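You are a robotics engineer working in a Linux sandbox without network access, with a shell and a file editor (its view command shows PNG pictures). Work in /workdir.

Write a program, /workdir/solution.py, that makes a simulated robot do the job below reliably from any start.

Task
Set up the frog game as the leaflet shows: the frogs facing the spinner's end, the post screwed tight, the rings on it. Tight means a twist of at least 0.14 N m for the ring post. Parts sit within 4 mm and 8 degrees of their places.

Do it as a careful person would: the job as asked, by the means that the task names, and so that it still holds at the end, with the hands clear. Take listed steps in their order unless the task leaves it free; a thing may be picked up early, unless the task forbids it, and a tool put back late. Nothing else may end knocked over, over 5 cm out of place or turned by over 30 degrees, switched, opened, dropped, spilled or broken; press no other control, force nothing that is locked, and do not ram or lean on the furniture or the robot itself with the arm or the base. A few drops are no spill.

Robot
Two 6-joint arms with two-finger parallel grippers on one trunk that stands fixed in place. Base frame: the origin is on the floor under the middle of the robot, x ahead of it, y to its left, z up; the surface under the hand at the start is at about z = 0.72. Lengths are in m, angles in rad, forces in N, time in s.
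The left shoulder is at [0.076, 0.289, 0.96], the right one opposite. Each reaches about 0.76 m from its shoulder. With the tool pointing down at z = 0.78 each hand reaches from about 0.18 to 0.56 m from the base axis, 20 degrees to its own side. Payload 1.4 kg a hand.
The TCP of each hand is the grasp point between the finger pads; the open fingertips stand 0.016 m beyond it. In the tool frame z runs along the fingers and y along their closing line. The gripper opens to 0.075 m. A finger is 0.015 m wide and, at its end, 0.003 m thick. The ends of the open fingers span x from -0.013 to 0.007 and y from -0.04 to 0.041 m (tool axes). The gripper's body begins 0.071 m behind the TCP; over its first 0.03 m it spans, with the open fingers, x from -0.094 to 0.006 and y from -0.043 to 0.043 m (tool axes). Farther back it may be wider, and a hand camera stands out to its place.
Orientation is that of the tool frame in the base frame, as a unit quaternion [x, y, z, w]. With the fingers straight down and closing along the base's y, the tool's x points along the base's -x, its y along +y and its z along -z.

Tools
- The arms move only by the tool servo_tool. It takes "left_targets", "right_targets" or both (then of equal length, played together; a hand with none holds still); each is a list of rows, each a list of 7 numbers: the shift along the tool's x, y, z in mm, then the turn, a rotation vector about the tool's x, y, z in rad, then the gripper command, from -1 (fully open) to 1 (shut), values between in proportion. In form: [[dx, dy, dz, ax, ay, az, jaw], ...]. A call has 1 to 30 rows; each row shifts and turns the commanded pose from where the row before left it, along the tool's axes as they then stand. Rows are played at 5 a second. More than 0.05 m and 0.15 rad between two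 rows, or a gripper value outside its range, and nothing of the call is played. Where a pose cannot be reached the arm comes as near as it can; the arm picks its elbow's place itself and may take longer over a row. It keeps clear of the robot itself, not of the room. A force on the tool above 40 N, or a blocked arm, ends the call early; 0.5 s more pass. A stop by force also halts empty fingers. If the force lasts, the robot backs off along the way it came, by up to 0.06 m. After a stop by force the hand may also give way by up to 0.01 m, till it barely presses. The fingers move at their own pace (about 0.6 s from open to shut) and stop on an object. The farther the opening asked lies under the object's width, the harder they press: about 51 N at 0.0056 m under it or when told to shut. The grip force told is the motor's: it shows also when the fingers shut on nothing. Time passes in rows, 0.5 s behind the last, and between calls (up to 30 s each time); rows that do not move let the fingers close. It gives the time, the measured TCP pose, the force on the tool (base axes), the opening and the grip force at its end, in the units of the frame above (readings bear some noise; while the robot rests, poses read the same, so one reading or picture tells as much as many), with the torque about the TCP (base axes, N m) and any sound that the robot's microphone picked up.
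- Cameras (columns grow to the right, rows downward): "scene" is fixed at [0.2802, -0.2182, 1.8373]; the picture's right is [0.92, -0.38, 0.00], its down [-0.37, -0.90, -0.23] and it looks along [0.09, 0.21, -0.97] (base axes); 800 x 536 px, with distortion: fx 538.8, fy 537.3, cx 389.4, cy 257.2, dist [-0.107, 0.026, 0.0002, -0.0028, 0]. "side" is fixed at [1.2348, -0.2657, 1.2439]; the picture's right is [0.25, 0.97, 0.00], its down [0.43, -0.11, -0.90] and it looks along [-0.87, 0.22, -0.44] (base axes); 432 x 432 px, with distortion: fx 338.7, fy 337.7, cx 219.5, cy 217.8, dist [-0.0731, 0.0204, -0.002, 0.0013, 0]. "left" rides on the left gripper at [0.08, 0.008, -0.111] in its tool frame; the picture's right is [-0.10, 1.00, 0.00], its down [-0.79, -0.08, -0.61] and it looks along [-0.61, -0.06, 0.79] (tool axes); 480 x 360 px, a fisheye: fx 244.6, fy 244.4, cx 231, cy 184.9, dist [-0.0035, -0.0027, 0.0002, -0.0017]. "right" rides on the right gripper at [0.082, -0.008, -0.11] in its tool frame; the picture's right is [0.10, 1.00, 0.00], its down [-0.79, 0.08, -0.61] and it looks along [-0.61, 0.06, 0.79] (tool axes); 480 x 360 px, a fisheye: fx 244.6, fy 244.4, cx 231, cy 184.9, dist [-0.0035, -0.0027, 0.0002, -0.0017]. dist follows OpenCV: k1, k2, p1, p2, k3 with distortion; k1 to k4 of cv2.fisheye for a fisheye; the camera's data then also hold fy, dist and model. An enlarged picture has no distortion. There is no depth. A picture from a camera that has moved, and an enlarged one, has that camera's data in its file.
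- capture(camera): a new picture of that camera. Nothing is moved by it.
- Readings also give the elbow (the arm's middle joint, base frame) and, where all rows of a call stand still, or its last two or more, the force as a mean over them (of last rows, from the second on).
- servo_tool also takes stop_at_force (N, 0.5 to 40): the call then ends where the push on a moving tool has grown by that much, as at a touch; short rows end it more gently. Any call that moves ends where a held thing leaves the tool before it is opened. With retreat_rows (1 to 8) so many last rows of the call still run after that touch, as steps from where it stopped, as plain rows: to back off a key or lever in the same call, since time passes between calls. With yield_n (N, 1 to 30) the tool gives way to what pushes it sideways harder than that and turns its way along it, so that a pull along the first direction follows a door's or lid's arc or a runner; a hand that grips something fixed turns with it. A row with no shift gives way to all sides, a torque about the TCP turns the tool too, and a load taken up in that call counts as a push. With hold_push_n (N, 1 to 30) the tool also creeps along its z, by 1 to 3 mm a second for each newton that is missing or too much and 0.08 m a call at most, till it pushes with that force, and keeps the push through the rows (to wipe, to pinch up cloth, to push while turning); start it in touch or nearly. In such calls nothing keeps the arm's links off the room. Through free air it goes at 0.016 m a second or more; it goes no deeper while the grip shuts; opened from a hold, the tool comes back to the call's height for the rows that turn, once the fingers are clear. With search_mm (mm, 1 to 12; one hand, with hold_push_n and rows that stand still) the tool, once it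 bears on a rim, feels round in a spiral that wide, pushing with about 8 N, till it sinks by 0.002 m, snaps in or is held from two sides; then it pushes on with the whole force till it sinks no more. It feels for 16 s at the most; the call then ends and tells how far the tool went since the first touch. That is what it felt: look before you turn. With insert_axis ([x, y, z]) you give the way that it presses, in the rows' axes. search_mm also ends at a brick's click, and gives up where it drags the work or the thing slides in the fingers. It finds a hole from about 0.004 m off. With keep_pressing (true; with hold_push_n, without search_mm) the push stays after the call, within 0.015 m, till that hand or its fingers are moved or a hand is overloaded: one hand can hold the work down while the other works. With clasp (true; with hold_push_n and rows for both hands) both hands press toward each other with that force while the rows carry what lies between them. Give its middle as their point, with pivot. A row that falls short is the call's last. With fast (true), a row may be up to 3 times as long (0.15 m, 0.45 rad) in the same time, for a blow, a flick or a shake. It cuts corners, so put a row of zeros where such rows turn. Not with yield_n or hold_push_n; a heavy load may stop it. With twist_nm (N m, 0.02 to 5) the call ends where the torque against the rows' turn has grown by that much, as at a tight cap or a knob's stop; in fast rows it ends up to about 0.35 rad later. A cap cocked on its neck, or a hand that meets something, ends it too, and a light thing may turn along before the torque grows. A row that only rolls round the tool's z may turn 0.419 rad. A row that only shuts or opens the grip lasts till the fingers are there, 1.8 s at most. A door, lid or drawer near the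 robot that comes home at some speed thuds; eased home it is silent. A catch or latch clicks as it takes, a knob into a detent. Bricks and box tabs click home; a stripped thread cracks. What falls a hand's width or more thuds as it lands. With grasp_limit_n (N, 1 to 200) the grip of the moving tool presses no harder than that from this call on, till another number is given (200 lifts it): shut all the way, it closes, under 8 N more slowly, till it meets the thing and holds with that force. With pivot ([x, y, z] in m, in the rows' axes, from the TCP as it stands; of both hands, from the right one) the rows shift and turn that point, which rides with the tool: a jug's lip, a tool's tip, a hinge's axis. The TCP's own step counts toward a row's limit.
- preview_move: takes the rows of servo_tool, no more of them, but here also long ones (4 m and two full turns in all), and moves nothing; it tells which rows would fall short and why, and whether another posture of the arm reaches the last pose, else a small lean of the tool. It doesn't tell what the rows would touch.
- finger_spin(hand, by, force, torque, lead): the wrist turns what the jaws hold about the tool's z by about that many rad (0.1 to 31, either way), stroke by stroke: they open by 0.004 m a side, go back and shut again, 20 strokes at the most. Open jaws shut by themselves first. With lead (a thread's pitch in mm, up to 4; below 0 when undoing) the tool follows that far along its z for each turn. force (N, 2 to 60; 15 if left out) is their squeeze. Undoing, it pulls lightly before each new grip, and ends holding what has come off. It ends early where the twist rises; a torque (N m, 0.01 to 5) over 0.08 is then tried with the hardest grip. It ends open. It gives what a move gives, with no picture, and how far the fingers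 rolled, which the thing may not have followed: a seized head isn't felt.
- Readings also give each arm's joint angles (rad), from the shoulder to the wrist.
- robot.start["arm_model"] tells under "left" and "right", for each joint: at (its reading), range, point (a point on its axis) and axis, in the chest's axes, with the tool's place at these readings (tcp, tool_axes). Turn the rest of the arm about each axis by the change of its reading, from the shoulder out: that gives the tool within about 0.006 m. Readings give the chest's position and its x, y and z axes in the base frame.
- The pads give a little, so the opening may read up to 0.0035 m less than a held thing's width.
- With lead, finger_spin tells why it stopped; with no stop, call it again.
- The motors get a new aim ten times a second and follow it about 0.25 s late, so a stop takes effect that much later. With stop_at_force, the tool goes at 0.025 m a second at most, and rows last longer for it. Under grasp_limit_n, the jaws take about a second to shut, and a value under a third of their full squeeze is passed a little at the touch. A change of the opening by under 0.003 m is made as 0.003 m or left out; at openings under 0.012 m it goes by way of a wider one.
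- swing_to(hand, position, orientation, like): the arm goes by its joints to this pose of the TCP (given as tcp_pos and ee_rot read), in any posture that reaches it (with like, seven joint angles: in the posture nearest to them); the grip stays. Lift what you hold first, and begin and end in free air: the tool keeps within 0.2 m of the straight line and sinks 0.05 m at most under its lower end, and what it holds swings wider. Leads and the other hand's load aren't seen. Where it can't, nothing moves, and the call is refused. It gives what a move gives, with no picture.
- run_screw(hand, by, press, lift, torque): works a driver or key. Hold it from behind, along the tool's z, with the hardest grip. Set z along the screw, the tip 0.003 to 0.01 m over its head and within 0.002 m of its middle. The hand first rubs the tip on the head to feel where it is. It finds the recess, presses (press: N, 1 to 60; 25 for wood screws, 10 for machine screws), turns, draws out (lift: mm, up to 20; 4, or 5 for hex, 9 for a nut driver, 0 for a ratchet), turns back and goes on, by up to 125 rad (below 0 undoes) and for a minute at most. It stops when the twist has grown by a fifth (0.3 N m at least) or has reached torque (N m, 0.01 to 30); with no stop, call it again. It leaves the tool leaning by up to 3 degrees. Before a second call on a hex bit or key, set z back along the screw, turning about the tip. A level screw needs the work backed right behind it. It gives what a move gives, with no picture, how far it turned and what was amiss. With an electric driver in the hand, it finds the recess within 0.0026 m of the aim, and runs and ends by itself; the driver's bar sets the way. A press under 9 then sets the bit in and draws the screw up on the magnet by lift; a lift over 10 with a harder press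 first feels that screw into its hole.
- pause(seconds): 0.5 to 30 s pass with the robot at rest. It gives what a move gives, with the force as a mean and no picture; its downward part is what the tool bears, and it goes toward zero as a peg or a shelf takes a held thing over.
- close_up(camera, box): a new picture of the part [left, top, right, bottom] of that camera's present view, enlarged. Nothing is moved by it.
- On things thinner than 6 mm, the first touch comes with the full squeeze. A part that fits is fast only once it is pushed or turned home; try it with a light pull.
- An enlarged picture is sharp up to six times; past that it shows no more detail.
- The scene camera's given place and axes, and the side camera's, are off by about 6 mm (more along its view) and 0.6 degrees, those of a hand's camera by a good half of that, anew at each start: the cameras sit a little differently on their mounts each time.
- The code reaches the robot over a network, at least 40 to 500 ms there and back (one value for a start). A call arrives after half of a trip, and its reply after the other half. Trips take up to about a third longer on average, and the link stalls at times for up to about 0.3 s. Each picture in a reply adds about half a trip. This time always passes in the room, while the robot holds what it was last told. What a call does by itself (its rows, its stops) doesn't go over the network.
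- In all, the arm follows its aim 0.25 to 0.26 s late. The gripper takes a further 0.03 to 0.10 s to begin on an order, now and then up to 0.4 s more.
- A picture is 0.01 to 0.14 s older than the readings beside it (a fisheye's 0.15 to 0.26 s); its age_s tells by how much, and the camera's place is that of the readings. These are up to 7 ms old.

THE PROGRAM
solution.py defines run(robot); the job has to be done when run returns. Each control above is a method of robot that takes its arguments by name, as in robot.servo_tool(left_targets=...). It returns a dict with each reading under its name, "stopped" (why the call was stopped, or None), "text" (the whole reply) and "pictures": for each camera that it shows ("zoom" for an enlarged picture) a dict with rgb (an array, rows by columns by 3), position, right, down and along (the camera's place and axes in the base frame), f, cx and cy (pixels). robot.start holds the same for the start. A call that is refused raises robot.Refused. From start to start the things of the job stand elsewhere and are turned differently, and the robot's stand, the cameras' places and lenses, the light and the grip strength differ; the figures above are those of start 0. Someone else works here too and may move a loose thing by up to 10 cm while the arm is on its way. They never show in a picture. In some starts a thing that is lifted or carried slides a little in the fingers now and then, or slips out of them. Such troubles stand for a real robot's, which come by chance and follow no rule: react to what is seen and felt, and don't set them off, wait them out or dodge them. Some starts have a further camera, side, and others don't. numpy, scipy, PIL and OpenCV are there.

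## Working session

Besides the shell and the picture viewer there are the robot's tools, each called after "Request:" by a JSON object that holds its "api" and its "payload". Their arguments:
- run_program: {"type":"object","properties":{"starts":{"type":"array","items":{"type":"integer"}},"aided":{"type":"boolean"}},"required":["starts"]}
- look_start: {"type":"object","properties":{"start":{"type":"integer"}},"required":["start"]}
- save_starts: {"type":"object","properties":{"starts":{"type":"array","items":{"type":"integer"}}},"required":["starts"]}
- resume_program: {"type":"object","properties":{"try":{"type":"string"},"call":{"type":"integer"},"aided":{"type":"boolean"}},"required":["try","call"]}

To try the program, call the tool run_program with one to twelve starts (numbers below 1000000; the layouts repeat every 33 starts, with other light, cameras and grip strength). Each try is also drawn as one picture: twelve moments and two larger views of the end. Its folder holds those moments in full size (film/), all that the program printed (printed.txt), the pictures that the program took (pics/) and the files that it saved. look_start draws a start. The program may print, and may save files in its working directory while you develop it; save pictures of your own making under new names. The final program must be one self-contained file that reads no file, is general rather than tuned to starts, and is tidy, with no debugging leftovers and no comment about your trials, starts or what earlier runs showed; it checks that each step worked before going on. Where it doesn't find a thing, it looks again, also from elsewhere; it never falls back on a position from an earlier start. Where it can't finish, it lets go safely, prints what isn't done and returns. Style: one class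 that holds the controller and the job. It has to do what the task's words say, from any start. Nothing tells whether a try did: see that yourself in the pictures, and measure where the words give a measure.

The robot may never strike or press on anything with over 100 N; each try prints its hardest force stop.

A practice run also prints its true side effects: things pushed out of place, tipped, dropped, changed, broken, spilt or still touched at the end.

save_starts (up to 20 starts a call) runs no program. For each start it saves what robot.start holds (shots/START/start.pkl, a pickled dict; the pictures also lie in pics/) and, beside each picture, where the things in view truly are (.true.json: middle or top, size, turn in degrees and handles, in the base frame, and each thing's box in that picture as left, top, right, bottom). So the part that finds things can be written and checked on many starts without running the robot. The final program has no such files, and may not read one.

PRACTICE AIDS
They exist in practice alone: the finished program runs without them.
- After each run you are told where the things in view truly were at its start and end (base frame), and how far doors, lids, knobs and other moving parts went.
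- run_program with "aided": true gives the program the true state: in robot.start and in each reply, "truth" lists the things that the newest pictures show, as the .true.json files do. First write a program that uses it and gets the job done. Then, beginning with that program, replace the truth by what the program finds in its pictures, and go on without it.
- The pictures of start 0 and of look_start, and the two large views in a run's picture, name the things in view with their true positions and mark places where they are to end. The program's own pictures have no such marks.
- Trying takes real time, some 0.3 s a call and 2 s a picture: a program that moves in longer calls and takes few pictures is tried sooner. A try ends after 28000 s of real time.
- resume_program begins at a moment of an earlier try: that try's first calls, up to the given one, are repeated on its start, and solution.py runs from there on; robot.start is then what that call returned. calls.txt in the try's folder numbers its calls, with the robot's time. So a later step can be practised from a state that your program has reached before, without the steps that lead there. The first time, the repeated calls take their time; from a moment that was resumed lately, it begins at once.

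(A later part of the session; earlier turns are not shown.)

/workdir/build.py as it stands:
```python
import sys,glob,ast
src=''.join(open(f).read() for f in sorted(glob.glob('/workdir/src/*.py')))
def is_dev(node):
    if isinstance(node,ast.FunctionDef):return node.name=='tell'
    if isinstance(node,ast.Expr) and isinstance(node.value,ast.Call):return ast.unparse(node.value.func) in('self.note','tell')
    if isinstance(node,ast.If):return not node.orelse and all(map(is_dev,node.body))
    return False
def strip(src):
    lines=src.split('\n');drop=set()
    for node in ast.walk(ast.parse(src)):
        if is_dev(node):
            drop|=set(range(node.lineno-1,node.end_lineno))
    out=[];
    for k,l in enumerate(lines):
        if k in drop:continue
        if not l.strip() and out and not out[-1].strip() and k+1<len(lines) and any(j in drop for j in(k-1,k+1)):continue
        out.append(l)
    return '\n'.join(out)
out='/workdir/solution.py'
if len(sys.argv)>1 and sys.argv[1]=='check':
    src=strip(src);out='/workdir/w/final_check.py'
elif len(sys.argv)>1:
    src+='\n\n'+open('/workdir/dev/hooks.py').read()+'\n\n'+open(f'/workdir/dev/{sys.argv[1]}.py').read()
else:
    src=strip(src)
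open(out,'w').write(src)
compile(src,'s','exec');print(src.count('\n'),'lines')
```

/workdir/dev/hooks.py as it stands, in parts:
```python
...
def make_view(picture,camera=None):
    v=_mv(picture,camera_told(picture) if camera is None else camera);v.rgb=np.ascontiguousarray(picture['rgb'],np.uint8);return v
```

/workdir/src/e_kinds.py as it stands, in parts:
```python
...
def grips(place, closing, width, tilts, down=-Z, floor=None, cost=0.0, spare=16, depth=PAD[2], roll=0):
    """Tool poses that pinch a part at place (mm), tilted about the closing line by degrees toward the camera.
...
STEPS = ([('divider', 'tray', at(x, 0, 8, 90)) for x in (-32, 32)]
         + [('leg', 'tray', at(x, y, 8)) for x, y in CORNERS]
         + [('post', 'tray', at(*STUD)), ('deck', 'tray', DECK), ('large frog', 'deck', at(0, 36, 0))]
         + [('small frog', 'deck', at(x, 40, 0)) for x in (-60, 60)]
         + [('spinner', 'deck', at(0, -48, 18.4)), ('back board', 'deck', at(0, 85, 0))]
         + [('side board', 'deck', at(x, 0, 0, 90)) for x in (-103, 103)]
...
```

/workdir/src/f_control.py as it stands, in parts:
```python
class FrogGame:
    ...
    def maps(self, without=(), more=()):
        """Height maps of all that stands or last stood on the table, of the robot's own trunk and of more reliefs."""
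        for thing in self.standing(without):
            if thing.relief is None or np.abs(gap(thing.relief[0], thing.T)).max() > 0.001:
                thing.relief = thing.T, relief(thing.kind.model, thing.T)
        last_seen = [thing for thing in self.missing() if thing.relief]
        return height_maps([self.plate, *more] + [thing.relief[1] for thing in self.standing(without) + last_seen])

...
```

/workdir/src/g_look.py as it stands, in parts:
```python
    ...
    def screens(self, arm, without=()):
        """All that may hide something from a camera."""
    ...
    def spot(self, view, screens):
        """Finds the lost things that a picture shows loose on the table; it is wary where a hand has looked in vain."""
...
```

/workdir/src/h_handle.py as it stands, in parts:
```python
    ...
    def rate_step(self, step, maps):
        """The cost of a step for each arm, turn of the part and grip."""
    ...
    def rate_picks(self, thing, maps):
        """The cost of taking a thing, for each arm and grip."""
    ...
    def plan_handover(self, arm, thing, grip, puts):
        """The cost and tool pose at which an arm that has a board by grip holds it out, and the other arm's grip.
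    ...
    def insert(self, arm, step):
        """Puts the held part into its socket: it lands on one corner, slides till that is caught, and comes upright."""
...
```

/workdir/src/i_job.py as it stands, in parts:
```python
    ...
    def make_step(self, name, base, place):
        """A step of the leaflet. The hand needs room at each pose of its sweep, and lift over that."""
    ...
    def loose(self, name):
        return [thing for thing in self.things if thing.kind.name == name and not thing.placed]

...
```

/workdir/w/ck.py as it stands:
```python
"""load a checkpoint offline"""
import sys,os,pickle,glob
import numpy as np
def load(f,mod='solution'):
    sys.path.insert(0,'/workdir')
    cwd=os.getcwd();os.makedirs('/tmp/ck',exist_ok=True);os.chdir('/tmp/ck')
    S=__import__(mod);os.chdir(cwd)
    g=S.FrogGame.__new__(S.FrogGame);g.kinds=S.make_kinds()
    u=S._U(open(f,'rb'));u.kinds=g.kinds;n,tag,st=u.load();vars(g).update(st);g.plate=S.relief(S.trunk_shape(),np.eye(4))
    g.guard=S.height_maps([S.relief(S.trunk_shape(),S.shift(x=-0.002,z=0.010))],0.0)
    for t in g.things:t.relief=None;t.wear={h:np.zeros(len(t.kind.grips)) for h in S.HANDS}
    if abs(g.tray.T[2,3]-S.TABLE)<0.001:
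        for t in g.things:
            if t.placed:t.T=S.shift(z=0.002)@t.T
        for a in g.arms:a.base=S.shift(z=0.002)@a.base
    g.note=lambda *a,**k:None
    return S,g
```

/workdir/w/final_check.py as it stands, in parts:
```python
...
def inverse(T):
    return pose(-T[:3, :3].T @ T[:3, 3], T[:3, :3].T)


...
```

```bash
cd /workdir; cat > w/an26.py <<'EOF'
import sys,glob,time;sys.path.insert(0,'/workdir/w')
from ck import *
which=sys.argv[1]
if which=='side':
    S,g=load(glob.glob('/workdir/runs/061_start25/ck_*_14_*.pkl')[0]);g.in_vain=[];n=14
    th=g.loose('side board')[0];k=th.kind
    v=pickle.load(open(f'/workdir/runs/061_start25/v0495.pkl','rb'))
    view=S.make_view(dict(rgb=v['rgb'],f=v['f'],cx=v['centre'][0],cy=v['centre'][1]),v['camera'])
    g.spot(view,g.screens(None));print(th.T.round(3))
else:
    S,g=load(glob.glob('/workdir/runs/061_start25/ck_*_0_*.pkl')[0]);g.in_vain=[];n=0
    th=g.loose('divider')[0];k=th.kind
step=g.make_step(*S.STEPS[n]);maps=g.maps([th]);puts=g.rate_step(step,maps);picks=g.rate_picks(th,maps)
print('puts finite',np.isfinite(puts).any(1).sum(1),puts.min((1,2)))
edge=np.flatnonzero(k.costs>=S.ROUGH);print(len(edge), 'picks',np.argwhere(np.isfinite(picks)))
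for i in edge[::int(sys.argv[2])]:
    G=k.grips[i];row=[]
    for side,arm in enumerate(g.arms):
        c,tool,j=g.plan_handover(arm,th,S.inverse(G),puts[1-side]);row.append(f'{c:5.1f} put {puts[1-side][:,j].min():5.1f}')
    print(i,'at',(G[:3,3]*1000).round(),'z',G[:3,2].round(2),'x',G[:3,0].round(1),row,flush=True)
EOF
python3 build.py p3; (OMP_NUM_THREADS=1 timeout 280 python3 w/an26.py side 1 > w/o1.txt 2>&1 &) ; OMP_NUM_THREADS=1 timeout 280 python3 w/an26.py div 2 > w/o2.txt 2>&1; sleep 5; cat w/o1.txt; echo; cat w/o2.txt
```

```text
2569 lines
[[ 0.98  0.   -0.17  0.28]
 [-0.17  0.   -0.98 -0.13]
 [ 0.    1.    0.    0.72]
 [ 0.    0.    0.    1.  ]]
puts finite [39 43] [0.71 0.62]
116 picks [[  1 170]]
122 at [-55.  14.  21.] z [ 0. -1. -0.] x [-1.  0.  0.] [' 14.4 put   1.2', ' 23.4 put   inf']
123 at [-59.  15.  21.] z [ 0.41 -0.91 -0.  ] x [-0.9 -0.4 -0. ] ['  9.2 put   1.2', ' 20.4 put   inf']
124 at [-60.  15.  21.] z [ 0.53 -0.85 -0.  ] x [-0.8 -0.5 -0. ] ['  8.5 put   1.2', ' 20.2 put   inf']
125 at [-61.  14.  21.] z [ 0.64 -0.77 -0.  ] x [-0.8 -0.6 -0. ] ['  8.4 put   1.2', ' 21.5 put   inf']
126 at [-55.  14.  21.] z [ 0. -1. -0.] x [1. 0. 0.] ['  inf put   inf', ' 18.4 put   inf']
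127 at [-54.  14.  21.] z [-0.14 -0.99 -0.  ] x [ 1.  -0.1 -0. ] ['  inf put   inf', ' 18.4 put   inf']
128 at [-52.  15.  21.] z [-0.28 -0.96 -0.  ] x [ 1.  -0.3 -0. ] ['  inf put   inf', ' 12.5 put   3.6']
129 at [-51.  15.  21.] z [-0.41 -0.91 -0.  ] x [ 0.9 -0.4 -0. ] [' 17.3 put   1.3', ' 11.9 put   1.2']
130 at [-50.  15.  21.] z [-0.53 -0.85 -0.  ] x [ 0.8 -0.5 -0. ] [' 18.3 put   1.3', ' 11.9 put   1.2']
131 at [-49.  14.  21.] z [-0.64 -0.77 -0.  ] x [ 0.8 -0.6 -0. ] ['  inf put   inf', ' 13.1 put   1.2']
132 at [-40.  14.  24.] z [ 0. -1. -0.] x [-1.  0.  0.] [' 18.3 put   1.2', ' 25.9 put   inf']
133 at [-41.  14.  24.] z [ 0.14 -0.99 -0.  ] x [-1.  -0.1 -0. ] [' 14.1 put   1.2', ' 23.2 put   inf']
134 at [-43.  15.  24.] z [ 0.28 -0.96 -0.  ] x [-1.  -0.3 -0. ] [' 11.9 put   1.2', ' 22.0 put   inf']
135 at [-44.  15.  24.] z [ 0.41 -0.91 -0.  ] x [-0.9 -0.4 -0. ] [' 10.5 put   1.2', ' 21.5 put   inf']
136 at [-45.  15.  24.] z [ 0.53 -0.85 -0.  ] x [-0.8 -0.5 -0. ] ['  9.6 put   1.2', ' 21.0 put   inf']
137 at [-46.  14.  24.] z [ 0.64 -0.77 -0.  ] x [-0.8 -0.6 -0. ] ['  9.0 put   1.2', ' 21.1 put   inf']
138 at [-43.  15.  24.] z [ 0.28 -0.96 -0.  ] x [1.  0.3 0. ] ['  inf put   inf', ' 19.2 put   inf']
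139 at [-41.  14.  24.] z [ 0.14 -0.99 -0.  ] x [1.  0.1 0. ] ['  inf put   inf', ' 19.1 put   inf']
140 at [-40.  14.  24.] z [ 0. -1. -0.] x [1. 0. 0.] ['  inf put   inf', ' 19.1 put   inf']
141 at [-39.  14.  24.] z [-0.14 -0.99 -0.  ] x [ 1.  -0.1 -0. ] ['  inf put   inf', ' 19.2 put   inf']
142 at [-37.  15.  24.] z [-0.28 -0.96 -0.  ] x [ 1.  -0.3 -0. ] ['  inf put   inf', ' 15.1 put   3.6']
143 at [-36.  15.  24.] z [-0.41 -0.91 -0.  ] x [ 0.9 -0.4 -0. ] ['  inf put   inf', ' 14.0 put   3.6']
144 at [-35.  15.  24.] z [-0.53 -0.85 -0.  ] x [ 0.8 -0.5 -0. ] ['  inf put   inf', ' 14.6 put   1.2']
145 at [-34.  14.  24.] z [-0.64 -0.77 -0.  ] x [ 0.8 -0.6 -0. ] ['  inf put   inf', ' 16.5 put   1.2']
146 at [-25.  14.  26.] z [ 0. -1. -0.] x [-1.  0.  0.] ['  inf put   inf', '  inf put   inf']
147 at [-29.  15.  26.] z [ 0.41 -0.91 -0.  ] x [-0.9 -0.4 -0. ] [' 12.8 put   1.2', ' 23.1 put   inf']
148 at [-30.  15.  26.] z [ 0.53 -0.85 -0.  ] x [-0.8 -0.5 -0. ] [' 11.5 put   1.2', ' 22.4 put   inf']
149 at [-31.  14.  26.] z [ 0.64 -0.77 -0.  ] x [-0.8 -0.6 -0. ] [' 10.6 put   1.2', ' 22.2 put   inf']
150 at [-25.  14.  26.] z [ 0. -1. -0.] x [1. 0. 0.] ['  inf put   inf', ' 20.2 put   inf']
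151 at [-24.  14.  26.] z [-0.14 -0.99 -0.  ] x [ 1.  -0.1 -0. ] ['  inf put   inf', ' 20.5 put   inf']
152 at [-22.  15.  26.] z [-0.28 -0.96 -0.  ] x [ 1.  -0.3 -0. ] ['  inf put   inf', ' 20.8 put   inf']
153 at [-21.  15.  26.] z [-0.41 -0.91 -0.  ] x [ 0.9 -0.4 -0. ] ['  inf put   inf', ' 17.0 put   3.6']
154 at [-20.  15.  26.] z [-0.53 -0.85 -0.  ] x [ 0.8 -0.5 -0. ] ['  inf put   inf', ' 18.6 put   1.2']
155 at [-19.  14.  26.] z [-0.64 -0.77 -0.  ] x [ 0.8 -0.6 -0. ] ['  inf put   inf', ' 24.1 put   inf']
156 at [-10.  14.  29.] z [ 0. -1. -0.] x [-1.  0.  0.] [' 13.9 put   1.8', '  inf put   inf']
157 at [-11.  14.  29.] z [ 0.14 -0.99 -0.  ] x [-1.  -0.1 -0. ] [' 14.4 put   1.8', '  inf put   inf']
158 at [-13.  15.  29.] z [ 0.28 -0.96 -0.  ] x [-1.  -0.3 -0. ] [' 15.4 put   1.8', ' 28.7 put   inf']
159 at [-14.  15.  29.] z [ 0.41 -0.91 -0.  ] x [-0.9 -0.4 -0. ] [' 17.3 put   1.8', ' 26.3 put   inf']
160 at [-15.  15.  29.] z [ 0.53 -0.85 -0.  ] x [-0.8 -0.5 -0. ] [' 15.1 put   1.2', ' 25.3 put   inf']
161 at [-16.  14.  29.] z [ 0.64 -0.77 -0.  ] x [-0.8 -0.6 -0. ] [' 13.7 put   1.2', ' 24.5 put   inf']
162 at [-13.  15.  29.] z [ 0.28 -0.96 -0.  ] x [1.  0.3 0. ] ['  inf put   inf', ' 22.1 put   inf']
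163 at [-11.  14.  29.] z [ 0.14 -0.99 -0.  ] x [1.  0.1 0. ] ['  inf put   inf', ' 22.1 put   inf']
164 at [-10.  14.  29.] z [ 0. -1. -0.] x [1. 0. 0.] ['  inf put   inf', ' 22.3 put   inf']
165 at [-9. 14. 29.] z [-0.14 -0.99 -0.  ] x [ 1.  -0.1 -0. ] ['  inf put   inf', ' 22.7 put   inf']
166 at [-7. 15. 29.] z [-0.28 -0.96 -0.  ] x [ 1.  -0.3 -0. ] ['  inf put   inf', ' 23.3 put   inf']
167 at [-6. 15. 29.] z [-0.41 -0.91 -0.  ] x [ 0.9 -0.4 -0. ] [' 19.9 put   1.8', ' 23.7 put   3.6']
168 at [-5. 15. 29.] z [-0.53 -0.85 -0.  ] x [ 0.8 -0.5 -0. ] [' 17.7 put   1.8', ' 26.0 put   inf']
169 at [-4. 14. 29.] z [-0.64 -0.77 -0.  ] x [ 0.8 -0.6 -0. ] [' 16.6 put   1.8', ' 25.0 put   inf']
170 at [ 4. 14. 31.] z [ 0. -1. -0.] x [-1.  0.  0.] [' 10.9 put   1.5', '  inf put   inf']
171 at [-0. 15. 31.] z [ 0.41 -0.91 -0.  ] x [-0.9 -0.4 -0. ] [' 14.1 put   1.2', '  inf put   inf']
172 at [-1. 15. 31.] z [ 0.53 -0.85 -0.  ] x [-0.8 -0.5 -0. ] [' 17.1 put   1.2', '  inf put   inf']
173 at [-2. 14. 31.] z [ 0.64 -0.77 -0.  ] x [-0.8 -0.6 -0. ] [' 28.1 put   inf', ' 29.7 put   inf']
174 at [ 4. 14. 31.] z [ 0. -1. -0.] x [1. 0. 0.] ['  inf put   inf', ' 26.2 put   inf']
175 at [ 5. 14. 31.] z [-0.14 -0.99 -0.  ] x [ 1.  -0.1 -0. ] ['  inf put   inf', ' 27.2 put   inf']
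176 at [ 7. 15. 31.] z [-0.28 -0.96 -0.  ] x [ 1.  -0.3 -0. ] [' 16.2 put   1.8', ' 26.1 put   inf']
177 at [ 8. 15. 31.] z [-0.41 -0.91 -0.  ] x [ 0.9 -0.4 -0. ] [' 14.6 put   1.8', ' 23.9 put   inf']
178 at [ 9. 15. 31.] z [-0.53 -0.85 -0.  ] x [ 0.8 -0.5 -0. ] [' 13.5 put   1.8', ' 23.0 put   inf']
179 at [10. 14. 31.] z [-0.64 -0.77 -0.  ] x [ 0.8 -0.6 -0. ] [' 13.2 put   1.8', ' 19.5 put   0.8']
180 at [-55. -14.  21.] z [ 0.  1. -0.] x [-1.  0.  0.] [' 23.5 put   inf', ' 15.3 put   1.2']
181 at [-59. -15.  21.] z [ 0.41  0.91 -0.  ] x [-0.9  0.4 -0. ] [' 20.4 put   inf', '  9.6 put   1.2']
182 at [-60. -15.  21.] z [ 0.53  0.85 -0.  ] x [-0.8  0.5 -0. ] [' 20.2 put   inf', '  9.8 put   1.2']
183 at [-61. -14.  21.] z [ 0.64  0.77 -0.  ] x [-0.8  0.6 -0. ] [' 21.9 put   inf', '  9.9 put   1.2']
184 at [-55. -14.  21.] z [ 0.  1. -0.] x [1. 0. 0.] [' 18.4 put   inf', '  inf put   inf']
185 at [-54. -14.  21.] z [-0.14  0.99 -0.  ] x [ 1.   0.1 -0. ] [' 10.0 put   1.2', '  inf put   inf']
186 at [-52. -15.  21.] z [-0.28  0.96 -0.  ] x [ 1.   0.3 -0. ] ['  9.2 put   1.2', ' 18.6 put   1.4']
187 at [-51. -15.  21.] z [-0.41  0.91 -0.  ] x [ 0.9  0.4 -0. ] ['  9.7 put   1.2', ' 17.6 put   1.4']
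188 at [-50. -15.  21.] z [-0.53  0.85 -0.  ] x [ 0.8  0.5 -0. ] [' 10.6 put   1.2', ' 18.5 put   1.4']
189 at [-49. -14.  21.] z [-0.64  0.77 -0.  ] x [ 0.8  0.6 -0. ] [' 11.9 put   1.2', '  inf put   inf']
190 at [-40. -14.  24.] z [ 0.  1. -0.] x [-1.  0.  0.] [' 26.0 put   inf', ' 20.7 put   3.6']
191 at [-41. -14.  24.] z [ 0.14  0.99 -0.  ] x [-1.   0.1 -0. ] [' 23.4 put   inf', ' 15.3 put   1.2']
192 at [-43. -15.  24.] z [ 0.28  0.96 -0.  ] x [-1.   0.3 -0. ] [' 22.1 put   inf', ' 12.6 put   1.2']
193 at [-44. -15.  24.] z [ 0.41  0.91 -0.  ] x [-0.9  0.4 -0. ] [' 21.4 put   inf', ' 11.2 put   1.2']
194 at [-45. -15.  24.] z [ 0.53  0.85 -0.  ] x [-0.8  0.5 -0. ] [' 21.0 put   inf', ' 10.2 put   1.2']
195 at [-46. -14.  24.] z [ 0.64  0.77 -0.  ] x [-0.8  0.6 -0. ] [' 23.4 put   inf', '  9.9 put   1.2']
196 at [-43. -15.  24.] z [ 0.28  0.96 -0.  ] x [ 1.  -0.3  0. ] [' 19.3 put   inf', '  inf put   inf']
197 at [-41. -14.  24.] z [ 0.14  0.99 -0.  ] x [ 1.  -0.1  0. ] [' 19.1 put   inf', '  inf put   inf']
198 at [-40. -14.  24.] z [ 0.  1. -0.] x [1. 0. 0.] [' 19.1 put   inf', '  inf put   inf']
199 at [-39. -14.  24.] z [-0.14  0.99 -0.  ] x [ 1.   0.1 -0. ] [' 11.1 put   1.2', '  inf put   inf']
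200 at [-37. -15.  24.] z [-0.28  0.96 -0.  ] x [ 1.   0.3 -0. ] [' 10.7 put   1.2', ' 18.4 put   1.4']
201 at [-36. -15.  24.] z [-0.41  0.91 -0.  ] x [ 0.9  0.4 -0. ] [' 11.3 put   1.2', '  inf put   inf']
202 at [-35. -15.  24.] z [-0.53  0.85 -0.  ] x [ 0.8  0.5 -0. ] [' 12.5 put   1.2', '  inf put   inf']
203 at [-34. -14.  24.] z [-0.64  0.77 -0.  ] x [ 0.8  0.6 -0. ] [' 14.6 put   1.2', '  inf put   inf']
204 at [-25. -14.  26.] z [ 0.  1. -0.] x [-1.  0.  0.] ['  inf put   inf', '  inf put   inf']
205 at [-29. -15.  26.] z [ 0.41  0.91 -0.  ] x [-0.9  0.4 -0. ] [' 23.1 put   inf', ' 13.7 put   1.2']
206 at [-30. -15.  26.] z [ 0.53  0.85 -0.  ] x [-0.8  0.5 -0. ] [' 22.5 put   inf', ' 12.4 put   1.2']
207 at [-31. -14.  26.] z [ 0.64  0.77 -0.  ] x [-0.8  0.6 -0. ] [' 22.4 put   inf', ' 11.3 put   1.2']
208 at [-25. -14.  26.] z [ 0.  1. -0.] x [1. 0. 0.] [' 20.2 put   inf', '  inf put   inf']
209 at [-24. -14.  26.] z [-0.14  0.99 -0.  ] x [ 1.   0.1 -0. ] [' 13.2 put   1.2', '  inf put   inf']
210 at [-22. -15.  26.] z [-0.28  0.96 -0.  ] x [ 1.   0.3 -0. ] [' 13.3 put   1.2', '  inf put   inf']
211 at [-21. -15.  26.] z [-0.41  0.91 -0.  ] x [ 0.9  0.4 -0. ] [' 13.9 put   1.2', '  inf put   inf']
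212 at [-20. -15.  26.] z [-0.53  0.85 -0.  ] x [ 0.8  0.5 -0. ] [' 15.8 put   1.2', '  inf put   inf']
213 at [-19. -14.  26.] z [-0.64  0.77 -0.  ] x [ 0.8  0.6 -0. ] [' 24.2 put   inf', '  inf put   inf']
214 at [-10. -14.  29.] z [ 0.  1. -0.] x [-1.  0.  0.] ['  inf put   inf', ' 13.9 put   1.8']
215 at [-11. -14.  29.] z [ 0.14  0.99 -0.  ] x [-1.   0.1 -0. ] ['  inf put   inf', ' 14.4 put   1.8']
216 at [-13. -15.  29.] z [ 0.28  0.96 -0.  ] x [-1.   0.3 -0. ] [' 28.9 put   inf', ' 15.4 put   1.8']
217 at [-14. -15.  29.] z [ 0.41  0.91 -0.  ] x [-0.9  0.4 -0. ] [' 26.3 put   inf', ' 17.3 put   1.8']
218 at [-15. -15.  29.] z [ 0.53  0.85 -0.  ] x [-0.8  0.5 -0. ] [' 25.3 put   inf', ' 16.5 put   1.2']
219 at [-16. -14.  29.] z [ 0.64  0.77 -0.  ] x [-0.8  0.6 -0. ] [' 24.6 put   inf', ' 14.9 put   1.2']
220 at [-13. -15.  29.] z [ 0.28  0.96 -0.  ] x [ 1.  -0.3  0. ] [' 22.1 put   inf', '  inf put   inf']
221 at [-11. -14.  29.] z [ 0.14  0.99 -0.  ] x [ 1.  -0.1  0. ] [' 22.0 put   inf', '  inf put   inf']
222 at [-10. -14.  29.] z [ 0.  1. -0.] x [1. 0. 0.] [' 22.2 put   inf', '  inf put   inf']
223 at [ -9. -14.  29.] z [-0.14  0.99 -0.  ] x [ 1.   0.1 -0. ] [' 17.4 put   1.2', '  inf put   inf']
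224 at [ -7. -15.  29.] z [-0.28  0.96 -0.  ] x [ 1.   0.3 -0. ] [' 17.7 put   1.2', '  inf put   inf']
225 at [ -6. -15.  29.] z [-0.41  0.91 -0.  ] x [ 0.9  0.4 -0. ] [' 19.8 put   1.2', ' 19.8 put   1.8']
226 at [ -5. -15.  29.] z [-0.53  0.85 -0.  ] x [ 0.8  0.5 -0. ] [' 26.0 put   inf', ' 17.9 put   1.8']
227 at [ -4. -14.  29.] z [-0.64  0.77 -0.  ] x [ 0.8  0.6 -0. ] [' 25.0 put   inf', ' 16.6 put   1.8']
228 at [  4. -14.  31.] z [ 0.  1. -0.] x [-1.  0.  0.] ['  inf put   inf', ' 10.9 put   1.5']
229 at [ -0. -15.  31.] z [ 0.41  0.91 -0.  ] x [-0.9  0.4 -0. ] ['  inf put   inf', ' 14.1 put   1.3']
230 at [ -1. -15.  31.] z [ 0.53  0.85 -0.  ] x [-0.8  0.5 -0. ] ['  inf put   inf', ' 17.1 put   1.3']
231 at [ -2. -14.  31.] z [ 0.64  0.77 -0.  ] x [-0.8  0.6 -0. ] [' 29.7 put   inf', ' 28.2 put   inf']
232 at [  4. -14.  31.] z [ 0.  1. -0.] x [1. 0. 0.] [' 26.2 put   inf', '  inf put   inf']
233 at [  5. -14.  31.] z [-0.14  0.99 -0.  ] x [ 1.   0.1 -0. ] [' 27.2 put   inf', '  inf put   inf']
234 at [  7. -15.  31.] z [-0.28  0.96 -0.  ] x [ 1.   0.3 -0. ] [' 26.1 put   inf', ' 16.1 put   1.8']
235 at [  8. -15.  31.] z [-0.41  0.91 -0.  ] x [ 0.9  0.4 -0. ] [' 23.9 put   inf', ' 14.4 put   1.8']
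236 at [  9. -15.  31.] z [-0.53  0.85 -0.  ] x [ 0.8  0.5 -0. ] [' 19.8 put   0.9', ' 13.6 put   1.8']
237 at [ 10. -14.  31.] z [-0.64  0.77 -0.  ] x [ 0.8  0.6 -0. ] [' 17.7 put   1.0', ' 13.1 put   1.8']

puts finite [112  48] [0.45 1.15]
192 picks [[  0   5]
 [  0   6]
 [  0   7]
 [  0   8]
 [  0   9]
 [  0  10]
 [  0  29]
 [  0  30]
 [  0  31]
 [  0  32]
 [  0  33]
 [  0  52]
 [  0  53]
 [  0  54]
 [  0  55]
 [  0  56]
 [  0  79]
 [  0  80]
 [  0  81]
 [  0  82]
 [  0 106]
 [  0 107]
 [  0 108]
 [  1   2]
 [  1   3]
 [  1   4]
 [  1   5]
 [  1   6]
 [  1   7]
 [  1   8]
 [  1   9]
 [  1  10]
 [  1  26]
 [  1  27]
 [  1  28]
 [  1  29]
 [  1  30]
 [  1  31]
 [  1  32]
 [  1  33]
 [  1  49]
 [  1  50]
 [  1  51]
 [  1  52]
 [  1  53]
 [  1  54]
 [  1  55]
 [  1  56]
 [  1  76]
 [  1  77]
 [  1  78]
 [  1  79]
 [  1  80]
 [  1  81]
 [  1  82]
 [  1 103]
 [  1 104]
 [  1 105]
 [  1 106]
 [  1 107]
 [  1 108]
 [  1 128]
 [  1 129]
 [  1 130]
 [  1 131]
 [  1 152]
 [  1 153]
 [  1 154]]
168 at [-72.  15.  22.] z [-0.28 -0.96 -0.  ] x [-1.   0.3  0. ] [' 23.6 put   inf', ' 16.6 put   3.9']
170 at [-75.  14.  22.] z [ 0. -1. -0.] x [-1.  0.  0.] [' 20.1 put   inf', ' 11.3 put   1.3']
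172 at [-78.  15.  22.] z [ 0.28 -0.96 -0.  ] x [-1.  -0.3 -0. ] [' 18.6 put   inf', '  9.4 put   1.3']
174 at [-80.  15.  22.] z [ 0.53 -0.85 -0.  ] x [-0.8 -0.5 -0. ] [' 11.7 put   1.5', ' 12.2 put   1.3']
176 at [-78.  15.  22.] z [ 0.28 -0.96 -0.  ] x [1.  0.3 0. ] ['  inf put   inf', '  6.7 put   0.8']
178 at [-75.  14.  22.] z [ 0. -1. -0.] x [1. 0. 0.] ['  inf put   inf', '  6.7 put   0.8']
180 at [-72.  15.  22.] z [-0.28 -0.96 -0.  ] x [ 1.  -0.3 -0. ] ['  inf put   inf', '  7.7 put   0.5']
182 at [-70.  15.  22.] z [-0.53 -0.85 -0.  ] x [ 0.8 -0.5 -0. ] ['  inf put   inf', ' 11.1 put   0.6']
184 at [-42.  15.  22.] z [-0.28 -0.96 -0.  ] x [-1.   0.3  0. ] ['  inf put   inf', '  inf put   inf']
186 at [-45.  14.  22.] z [ 0. -1. -0.] x [-1.  0.  0.] [' 21.6 put   inf', ' 14.5 put   3.9']
188 at [-48.  15.  22.] z [ 0.28 -0.96 -0.  ] x [-1.  -0.3 -0. ] [' 19.5 put   inf', ' 10.9 put   1.3']
190 at [-50.  15.  22.] z [ 0.53 -0.85 -0.  ] x [-0.8 -0.5 -0. ] [' 12.7 put   1.5', ' 12.6 put   1.3']
192 at [-48.  15.  22.] z [ 0.28 -0.96 -0.  ] x [1.  0.3 0. ] ['  inf put   inf', '  7.7 put   1.3']
194 at [-45.  14.  22.] z [ 0. -1. -0.] x [1. 0. 0.] ['  inf put   inf', '  7.6 put   1.3']
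196 at [-42.  15.  22.] z [-0.28 -0.96 -0.  ] x [ 1.  -0.3 -0. ] ['  inf put   inf', '  8.4 put   0.8']
198 at [-40.  15.  22.] z [-0.53 -0.85 -0.  ] x [ 0.8 -0.5 -0. ] ['  inf put   inf', ' 11.4 put   0.6']
200 at [-12.  15.  22.] z [-0.28 -0.96 -0.  ] x [-1.   0.3  0. ] [' 11.8 put   1.7', '  inf put   inf']
202 at [-15.  14.  22.] z [ 0. -1. -0.] x [-1.  0.  0.] [' 11.9 put   1.7', ' 18.8 put   3.9']
204 at [-18.  15.  22.] z [ 0.28 -0.96 -0.  ] x [-1.  -0.3 -0. ] [' 13.3 put   1.7', ' 14.4 put   3.9']
206 at [-20.  15.  22.] z [ 0.53 -0.85 -0.  ] x [-0.8 -0.5 -0. ] [' 13.9 put   1.5', ' 13.5 put   1.3']
208 at [-18.  15.  22.] z [ 0.28 -0.96 -0.  ] x [1.  0.3 0. ] ['  inf put   inf', '  8.9 put   1.3']
210 at [-15.  14.  22.] z [ 0. -1. -0.] x [1. 0. 0.] ['  inf put   inf', '  8.9 put   1.3']
212 at [-12.  15.  22.] z [-0.28 -0.96 -0.  ] x [ 1.  -0.3 -0. ] [' 20.0 put   3.9', '  9.6 put   1.3']
214 at [-10.  15.  22.] z [-0.53 -0.85 -0.  ] x [ 0.8 -0.5 -0. ] [' 17.3 put   3.9', ' 12.3 put   1.1']
216 at [18. 15. 22.] z [-0.28 -0.96 -0.  ] x [-1.   0.3  0. ] ['  9.2 put   1.7', '  inf put   inf']
218 at [15. 14. 22.] z [ 0. -1. -0.] x [-1.  0.  0.] ['  9.0 put   1.7', '  inf put   inf']
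220 at [12. 15. 22.] z [ 0.28 -0.96 -0.  ] x [-1.  -0.3 -0. ] ['  9.8 put   1.7', ' 20.1 put   3.9']
222 at [10. 15. 22.] z [ 0.53 -0.85 -0.  ] x [-0.8 -0.5 -0. ] [' 12.8 put   1.5', ' 17.3 put   3.9']
224 at [12. 15. 22.] z [ 0.28 -0.96 -0.  ] x [1.  0.3 0. ] ['  inf put   inf', ' 11.7 put   1.6']
226 at [15. 14. 22.] z [ 0. -1. -0.] x [1. 0. 0.] [' 18.9 put   3.9', ' 11.8 put   1.6']
228 at [18. 15. 22.] z [-0.28 -0.96 -0.  ] x [ 1.  -0.3 -0. ] [' 14.3 put   3.9', ' 13.2 put   1.6']
230 at [20. 15. 22.] z [-0.53 -0.85 -0.  ] x [ 0.8 -0.5 -0. ] [' 14.0 put   1.4', ' 10.9 put   1.5']
232 at [48. 15. 22.] z [-0.28 -0.96 -0.  ] x [-1.   0.3  0. ] ['  8.1 put   1.6', '  inf put   inf']
234 at [45. 14. 22.] z [ 0. -1. -0.] x [-1.  0.  0.] ['  7.9 put   1.3', '  inf put   inf']
236 at [42. 15. 22.] z [ 0.28 -0.96 -0.  ] x [-1.  -0.3 -0. ] ['  8.8 put   1.2', '  inf put   inf']
238 at [40. 15. 22.] z [ 0.53 -0.85 -0.  ] x [-0.8 -0.5 -0. ] [' 12.0 put   1.2', '  inf put   inf']
240 at [42. 15. 22.] z [ 0.28 -0.96 -0.  ] x [1.  0.3 0. ] ['  inf put   inf', '  inf put   inf']
242 at [45. 14. 22.] z [ 0. -1. -0.] x [1. 0. 0.] [' 14.8 put   3.9', ' 16.0 put   1.5']
244 at [48. 15. 22.] z [-0.28 -0.96 -0.  ] x [ 1.  -0.3 -0. ] [' 11.0 put   1.4', ' 10.9 put   1.5']
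246 at [50. 15. 22.] z [-0.53 -0.85 -0.  ] x [ 0.8 -0.5 -0. ] [' 18.9 put   1.5', '  9.0 put   1.1']
248 at [78. 15. 22.] z [-0.28 -0.96 -0.  ] x [-1.   0.3  0. ] ['  7.2 put   1.2', '  inf put   inf']
250 at [75. 14. 22.] z [ 0. -1. -0.] x [-1.  0.  0.] ['  7.1 put   1.2', '  inf put   inf']
252 at [72. 15. 22.] z [ 0.28 -0.96 -0.  ] x [-1.  -0.3 -0. ] ['  8.5 put   1.2', '  inf put   inf']
254 at [70. 15. 22.] z [ 0.53 -0.85 -0.  ] x [-0.8 -0.5 -0. ] [' 11.9 put   1.4', '  inf put   inf']
256 at [72. 15. 22.] z [ 0.28 -0.96 -0.  ] x [1.  0.3 0. ] [' 17.2 put   3.9', ' 20.5 put   4.7']
258 at [75. 14. 22.] z [ 0. -1. -0.] x [1. 0. 0.] [' 11.7 put   1.4', ' 12.5 put   1.5']
260 at [78. 15. 22.] z [-0.28 -0.96 -0.  ] x [ 1.  -0.3 -0. ] ['  9.8 put   1.4', '  9.1 put   1.1']
262 at [80. 15. 22.] z [-0.53 -0.85 -0.  ] x [ 0.8 -0.5 -0. ] [' 19.9 put   inf', '  7.9 put   1.1']
264 at [-72. -15.  22.] z [-0.28  0.96 -0.  ] x [-1.  -0.3  0. ] [' 17.2 put   3.9', ' 20.5 put   4.7']
266 at [-75. -14.  22.] z [ 0.  1. -0.] x [-1.  0.  0.] [' 11.7 put   1.4', ' 12.5 put   1.5']
268 at [-78. -15.  22.] z [ 0.28  0.96 -0.  ] x [-1.   0.3 -0. ] ['  9.8 put   1.4', '  9.1 put   1.1']
270 at [-80. -15.  22.] z [ 0.53  0.85 -0.  ] x [-0.8  0.5 -0. ] [' 16.8 put   1.5', '  7.9 put   1.1']
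272 at [-78. -15.  22.] z [ 0.28  0.96 -0.  ] x [ 1.  -0.3  0. ] ['  7.2 put   1.2', '  inf put   inf']
274 at [-75. -14.  22.] z [ 0.  1. -0.] x [1. 0. 0.] ['  7.1 put   1.2', '  inf put   inf']
276 at [-72. -15.  22.] z [-0.28  0.96 -0.  ] x [ 1.   0.3 -0. ] ['  8.5 put   1.2', '  inf put   inf']
278 at [-70. -15.  22.] z [-0.53  0.85 -0.  ] x [ 0.8  0.5 -0. ] [' 11.9 put   1.4', '  inf put   inf']
280 at [-42. -15.  22.] z [-0.28  0.96 -0.  ] x [-1.  -0.3  0. ] ['  inf put   inf', '  inf put   inf']
282 at [-45. -14.  22.] z [ 0.  1. -0.] x [-1.  0.  0.] [' 14.8 put   3.9', ' 16.0 put   1.5']
284 at [-48. -15.  22.] z [ 0.28  0.96 -0.  ] x [-1.   0.3 -0. ] [' 11.0 put   1.4', ' 10.9 put   1.5']
286 at [-50. -15.  22.] z [ 0.53  0.85 -0.  ] x [-0.8  0.5 -0. ] [' 18.9 put   1.5', '  9.0 put   1.1']
288 at [-48. -15.  22.] z [ 0.28  0.96 -0.  ] x [ 1.  -0.3  0. ] ['  8.1 put   1.6', '  inf put   inf']
290 at [-45. -14.  22.] z [ 0.  1. -0.] x [1. 0. 0.] ['  7.9 put   1.3', '  inf put   inf']
292 at [-42. -15.  22.] z [-0.28  0.96 -0.  ] x [ 1.   0.3 -0. ] ['  8.8 put   1.2', '  inf put   inf']
294 at [-40. -15.  22.] z [-0.53  0.85 -0.  ] x [ 0.8  0.5 -0. ] [' 12.0 put   1.2', '  inf put   inf']
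296 at [-12. -15.  22.] z [-0.28  0.96 -0.  ] x [-1.  -0.3  0. ] ['  inf put   inf', ' 11.7 put   1.6']
298 at [-15. -14.  22.] z [ 0.  1. -0.] x [-1.  0.  0.] [' 18.9 put   3.9', ' 11.8 put   1.6']
300 at [-18. -15.  22.] z [ 0.28  0.96 -0.  ] x [-1.   0.3 -0. ] [' 14.3 put   3.9', ' 13.2 put   1.6']
302 at [-20. -15.  22.] z [ 0.53  0.85 -0.  ] x [-0.8  0.5 -0. ] [' 14.0 put   1.4', ' 10.9 put   1.5']
304 at [-18. -15.  22.] z [ 0.28  0.96 -0.  ] x [ 1.  -0.3  0. ] ['  9.2 put   1.7', '  inf put   inf']
306 at [-15. -14.  22.] z [ 0.  1. -0.] x [1. 0. 0.] ['  9.0 put   1.7', '  inf put   inf']
308 at [-12. -15.  22.] z [-0.28  0.96 -0.  ] x [ 1.   0.3 -0. ] ['  9.8 put   1.7', ' 20.1 put   3.9']
310 at [-10. -15.  22.] z [-0.53  0.85 -0.  ] x [ 0.8  0.5 -0. ] [' 12.8 put   1.5', ' 17.3 put   3.9']
312 at [ 18. -15.  22.] z [-0.28  0.96 -0.  ] x [-1.  -0.3  0. ] ['  inf put   inf', '  8.9 put   1.3']
314 at [ 15. -14.  22.] z [ 0.  1. -0.] x [-1.  0.  0.] ['  inf put   inf', '  8.9 put   1.3']
316 at [ 12. -15.  22.] z [ 0.28  0.96 -0.  ] x [-1.   0.3 -0. ] [' 20.0 put   3.9', '  9.6 put   1.3']
318 at [ 10. -15.  22.] z [ 0.53  0.85 -0.  ] x [-0.8  0.5 -0. ] [' 17.3 put   3.9', ' 12.3 put   1.1']
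320 at [ 12. -15.  22.] z [ 0.28  0.96 -0.  ] x [ 1.  -0.3  0. ] [' 11.8 put   1.7', '  inf put   inf']
322 at [ 15. -14.  22.] z [ 0.  1. -0.] x [1. 0. 0.] [' 11.9 put   1.7', ' 18.8 put   3.9']
324 at [ 18. -15.  22.] z [-0.28  0.96 -0.  ] x [ 1.   0.3 -0. ] [' 13.3 put   1.7', ' 14.4 put   3.9']
326 at [ 20. -15.  22.] z [-0.53  0.85 -0.  ] x [ 0.8  0.5 -0. ] [' 13.9 put   1.5', ' 13.5 put   1.3']
328 at [ 48. -15.  22.] z [-0.28  0.96 -0.  ] x [-1.  -0.3  0. ] ['  inf put   inf', '  7.7 put   1.3']
330 at [ 45. -14.  22.] z [ 0.  1. -0.] x [-1.  0.  0.] ['  inf put   inf', '  7.6 put   1.3']
332 at [ 42. -15.  22.] z [ 0.28  0.96 -0.  ] x [-1.   0.3 -0. ] ['  inf put   inf', '  8.4 put   0.8']
334 at [ 40. -15.  22.] z [ 0.53  0.85 -0.  ] x [-0.8  0.5 -0. ] ['  inf put   inf', ' 11.4 put   0.6']
336 at [ 42. -15.  22.] z [ 0.28  0.96 -0.  ] x [ 1.  -0.3  0. ] ['  inf put   inf', '  inf put   inf']
338 at [ 45. -14.  22.] z [ 0.  1. -0.] x [1. 0. 0.] [' 21.6 put   inf', ' 14.5 put   3.9']
340 at [ 48. -15.  22.] z [-0.28  0.96 -0.  ] x [ 1.   0.3 -0. ] [' 19.5 put   inf', ' 10.9 put   1.3']
342 at [ 50. -15.  22.] z [-0.53  0.85 -0.  ] x [ 0.8  0.5 -0. ] [' 12.7 put   1.5', ' 12.6 put   1.3']
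344 at [ 78. -15.  22.] z [-0.28  0.96 -0.  ] x [-1.  -0.3  0. ] ['  inf put   inf', '  6.7 put   0.8']
346 at [ 75. -14.  22.] z [ 0.  1. -0.] x [-1.  0.  0.] ['  inf put   inf', '  6.7 put   0.8']
348 at [ 72. -15.  22.] z [ 0.28  0.96 -0.  ] x [-1.   0.3 -0. ] ['  inf put   inf', '  7.7 put   0.5']
350 at [ 70. -15.  22.] z [ 0.53  0.85 -0.  ] x [-0.8  0.5 -0. ] ['  inf put   inf', ' 11.1 put   0.6']
352 at [ 72. -15.  22.] z [ 0.28  0.96 -0.  ] x [ 1.  -0.3  0. ] [' 23.6 put   inf', ' 16.6 put   3.9']
354 at [ 75. -14.  22.] z [ 0.  1. -0.] x [1. 0. 0.] [' 20.1 put   inf', ' 11.3 put   1.3']
356 at [ 78. -15.  22.] z [-0.28  0.96 -0.  ] x [ 1.   0.3 -0. ] [' 18.6 put   inf', '  9.4 put   1.3']
358 at [ 80. -15.  22.] z [-0.53  0.85 -0.  ] x [ 0.8  0.5 -0. ] [' 11.7 put   1.5', ' 12.2 put   1.3']
```

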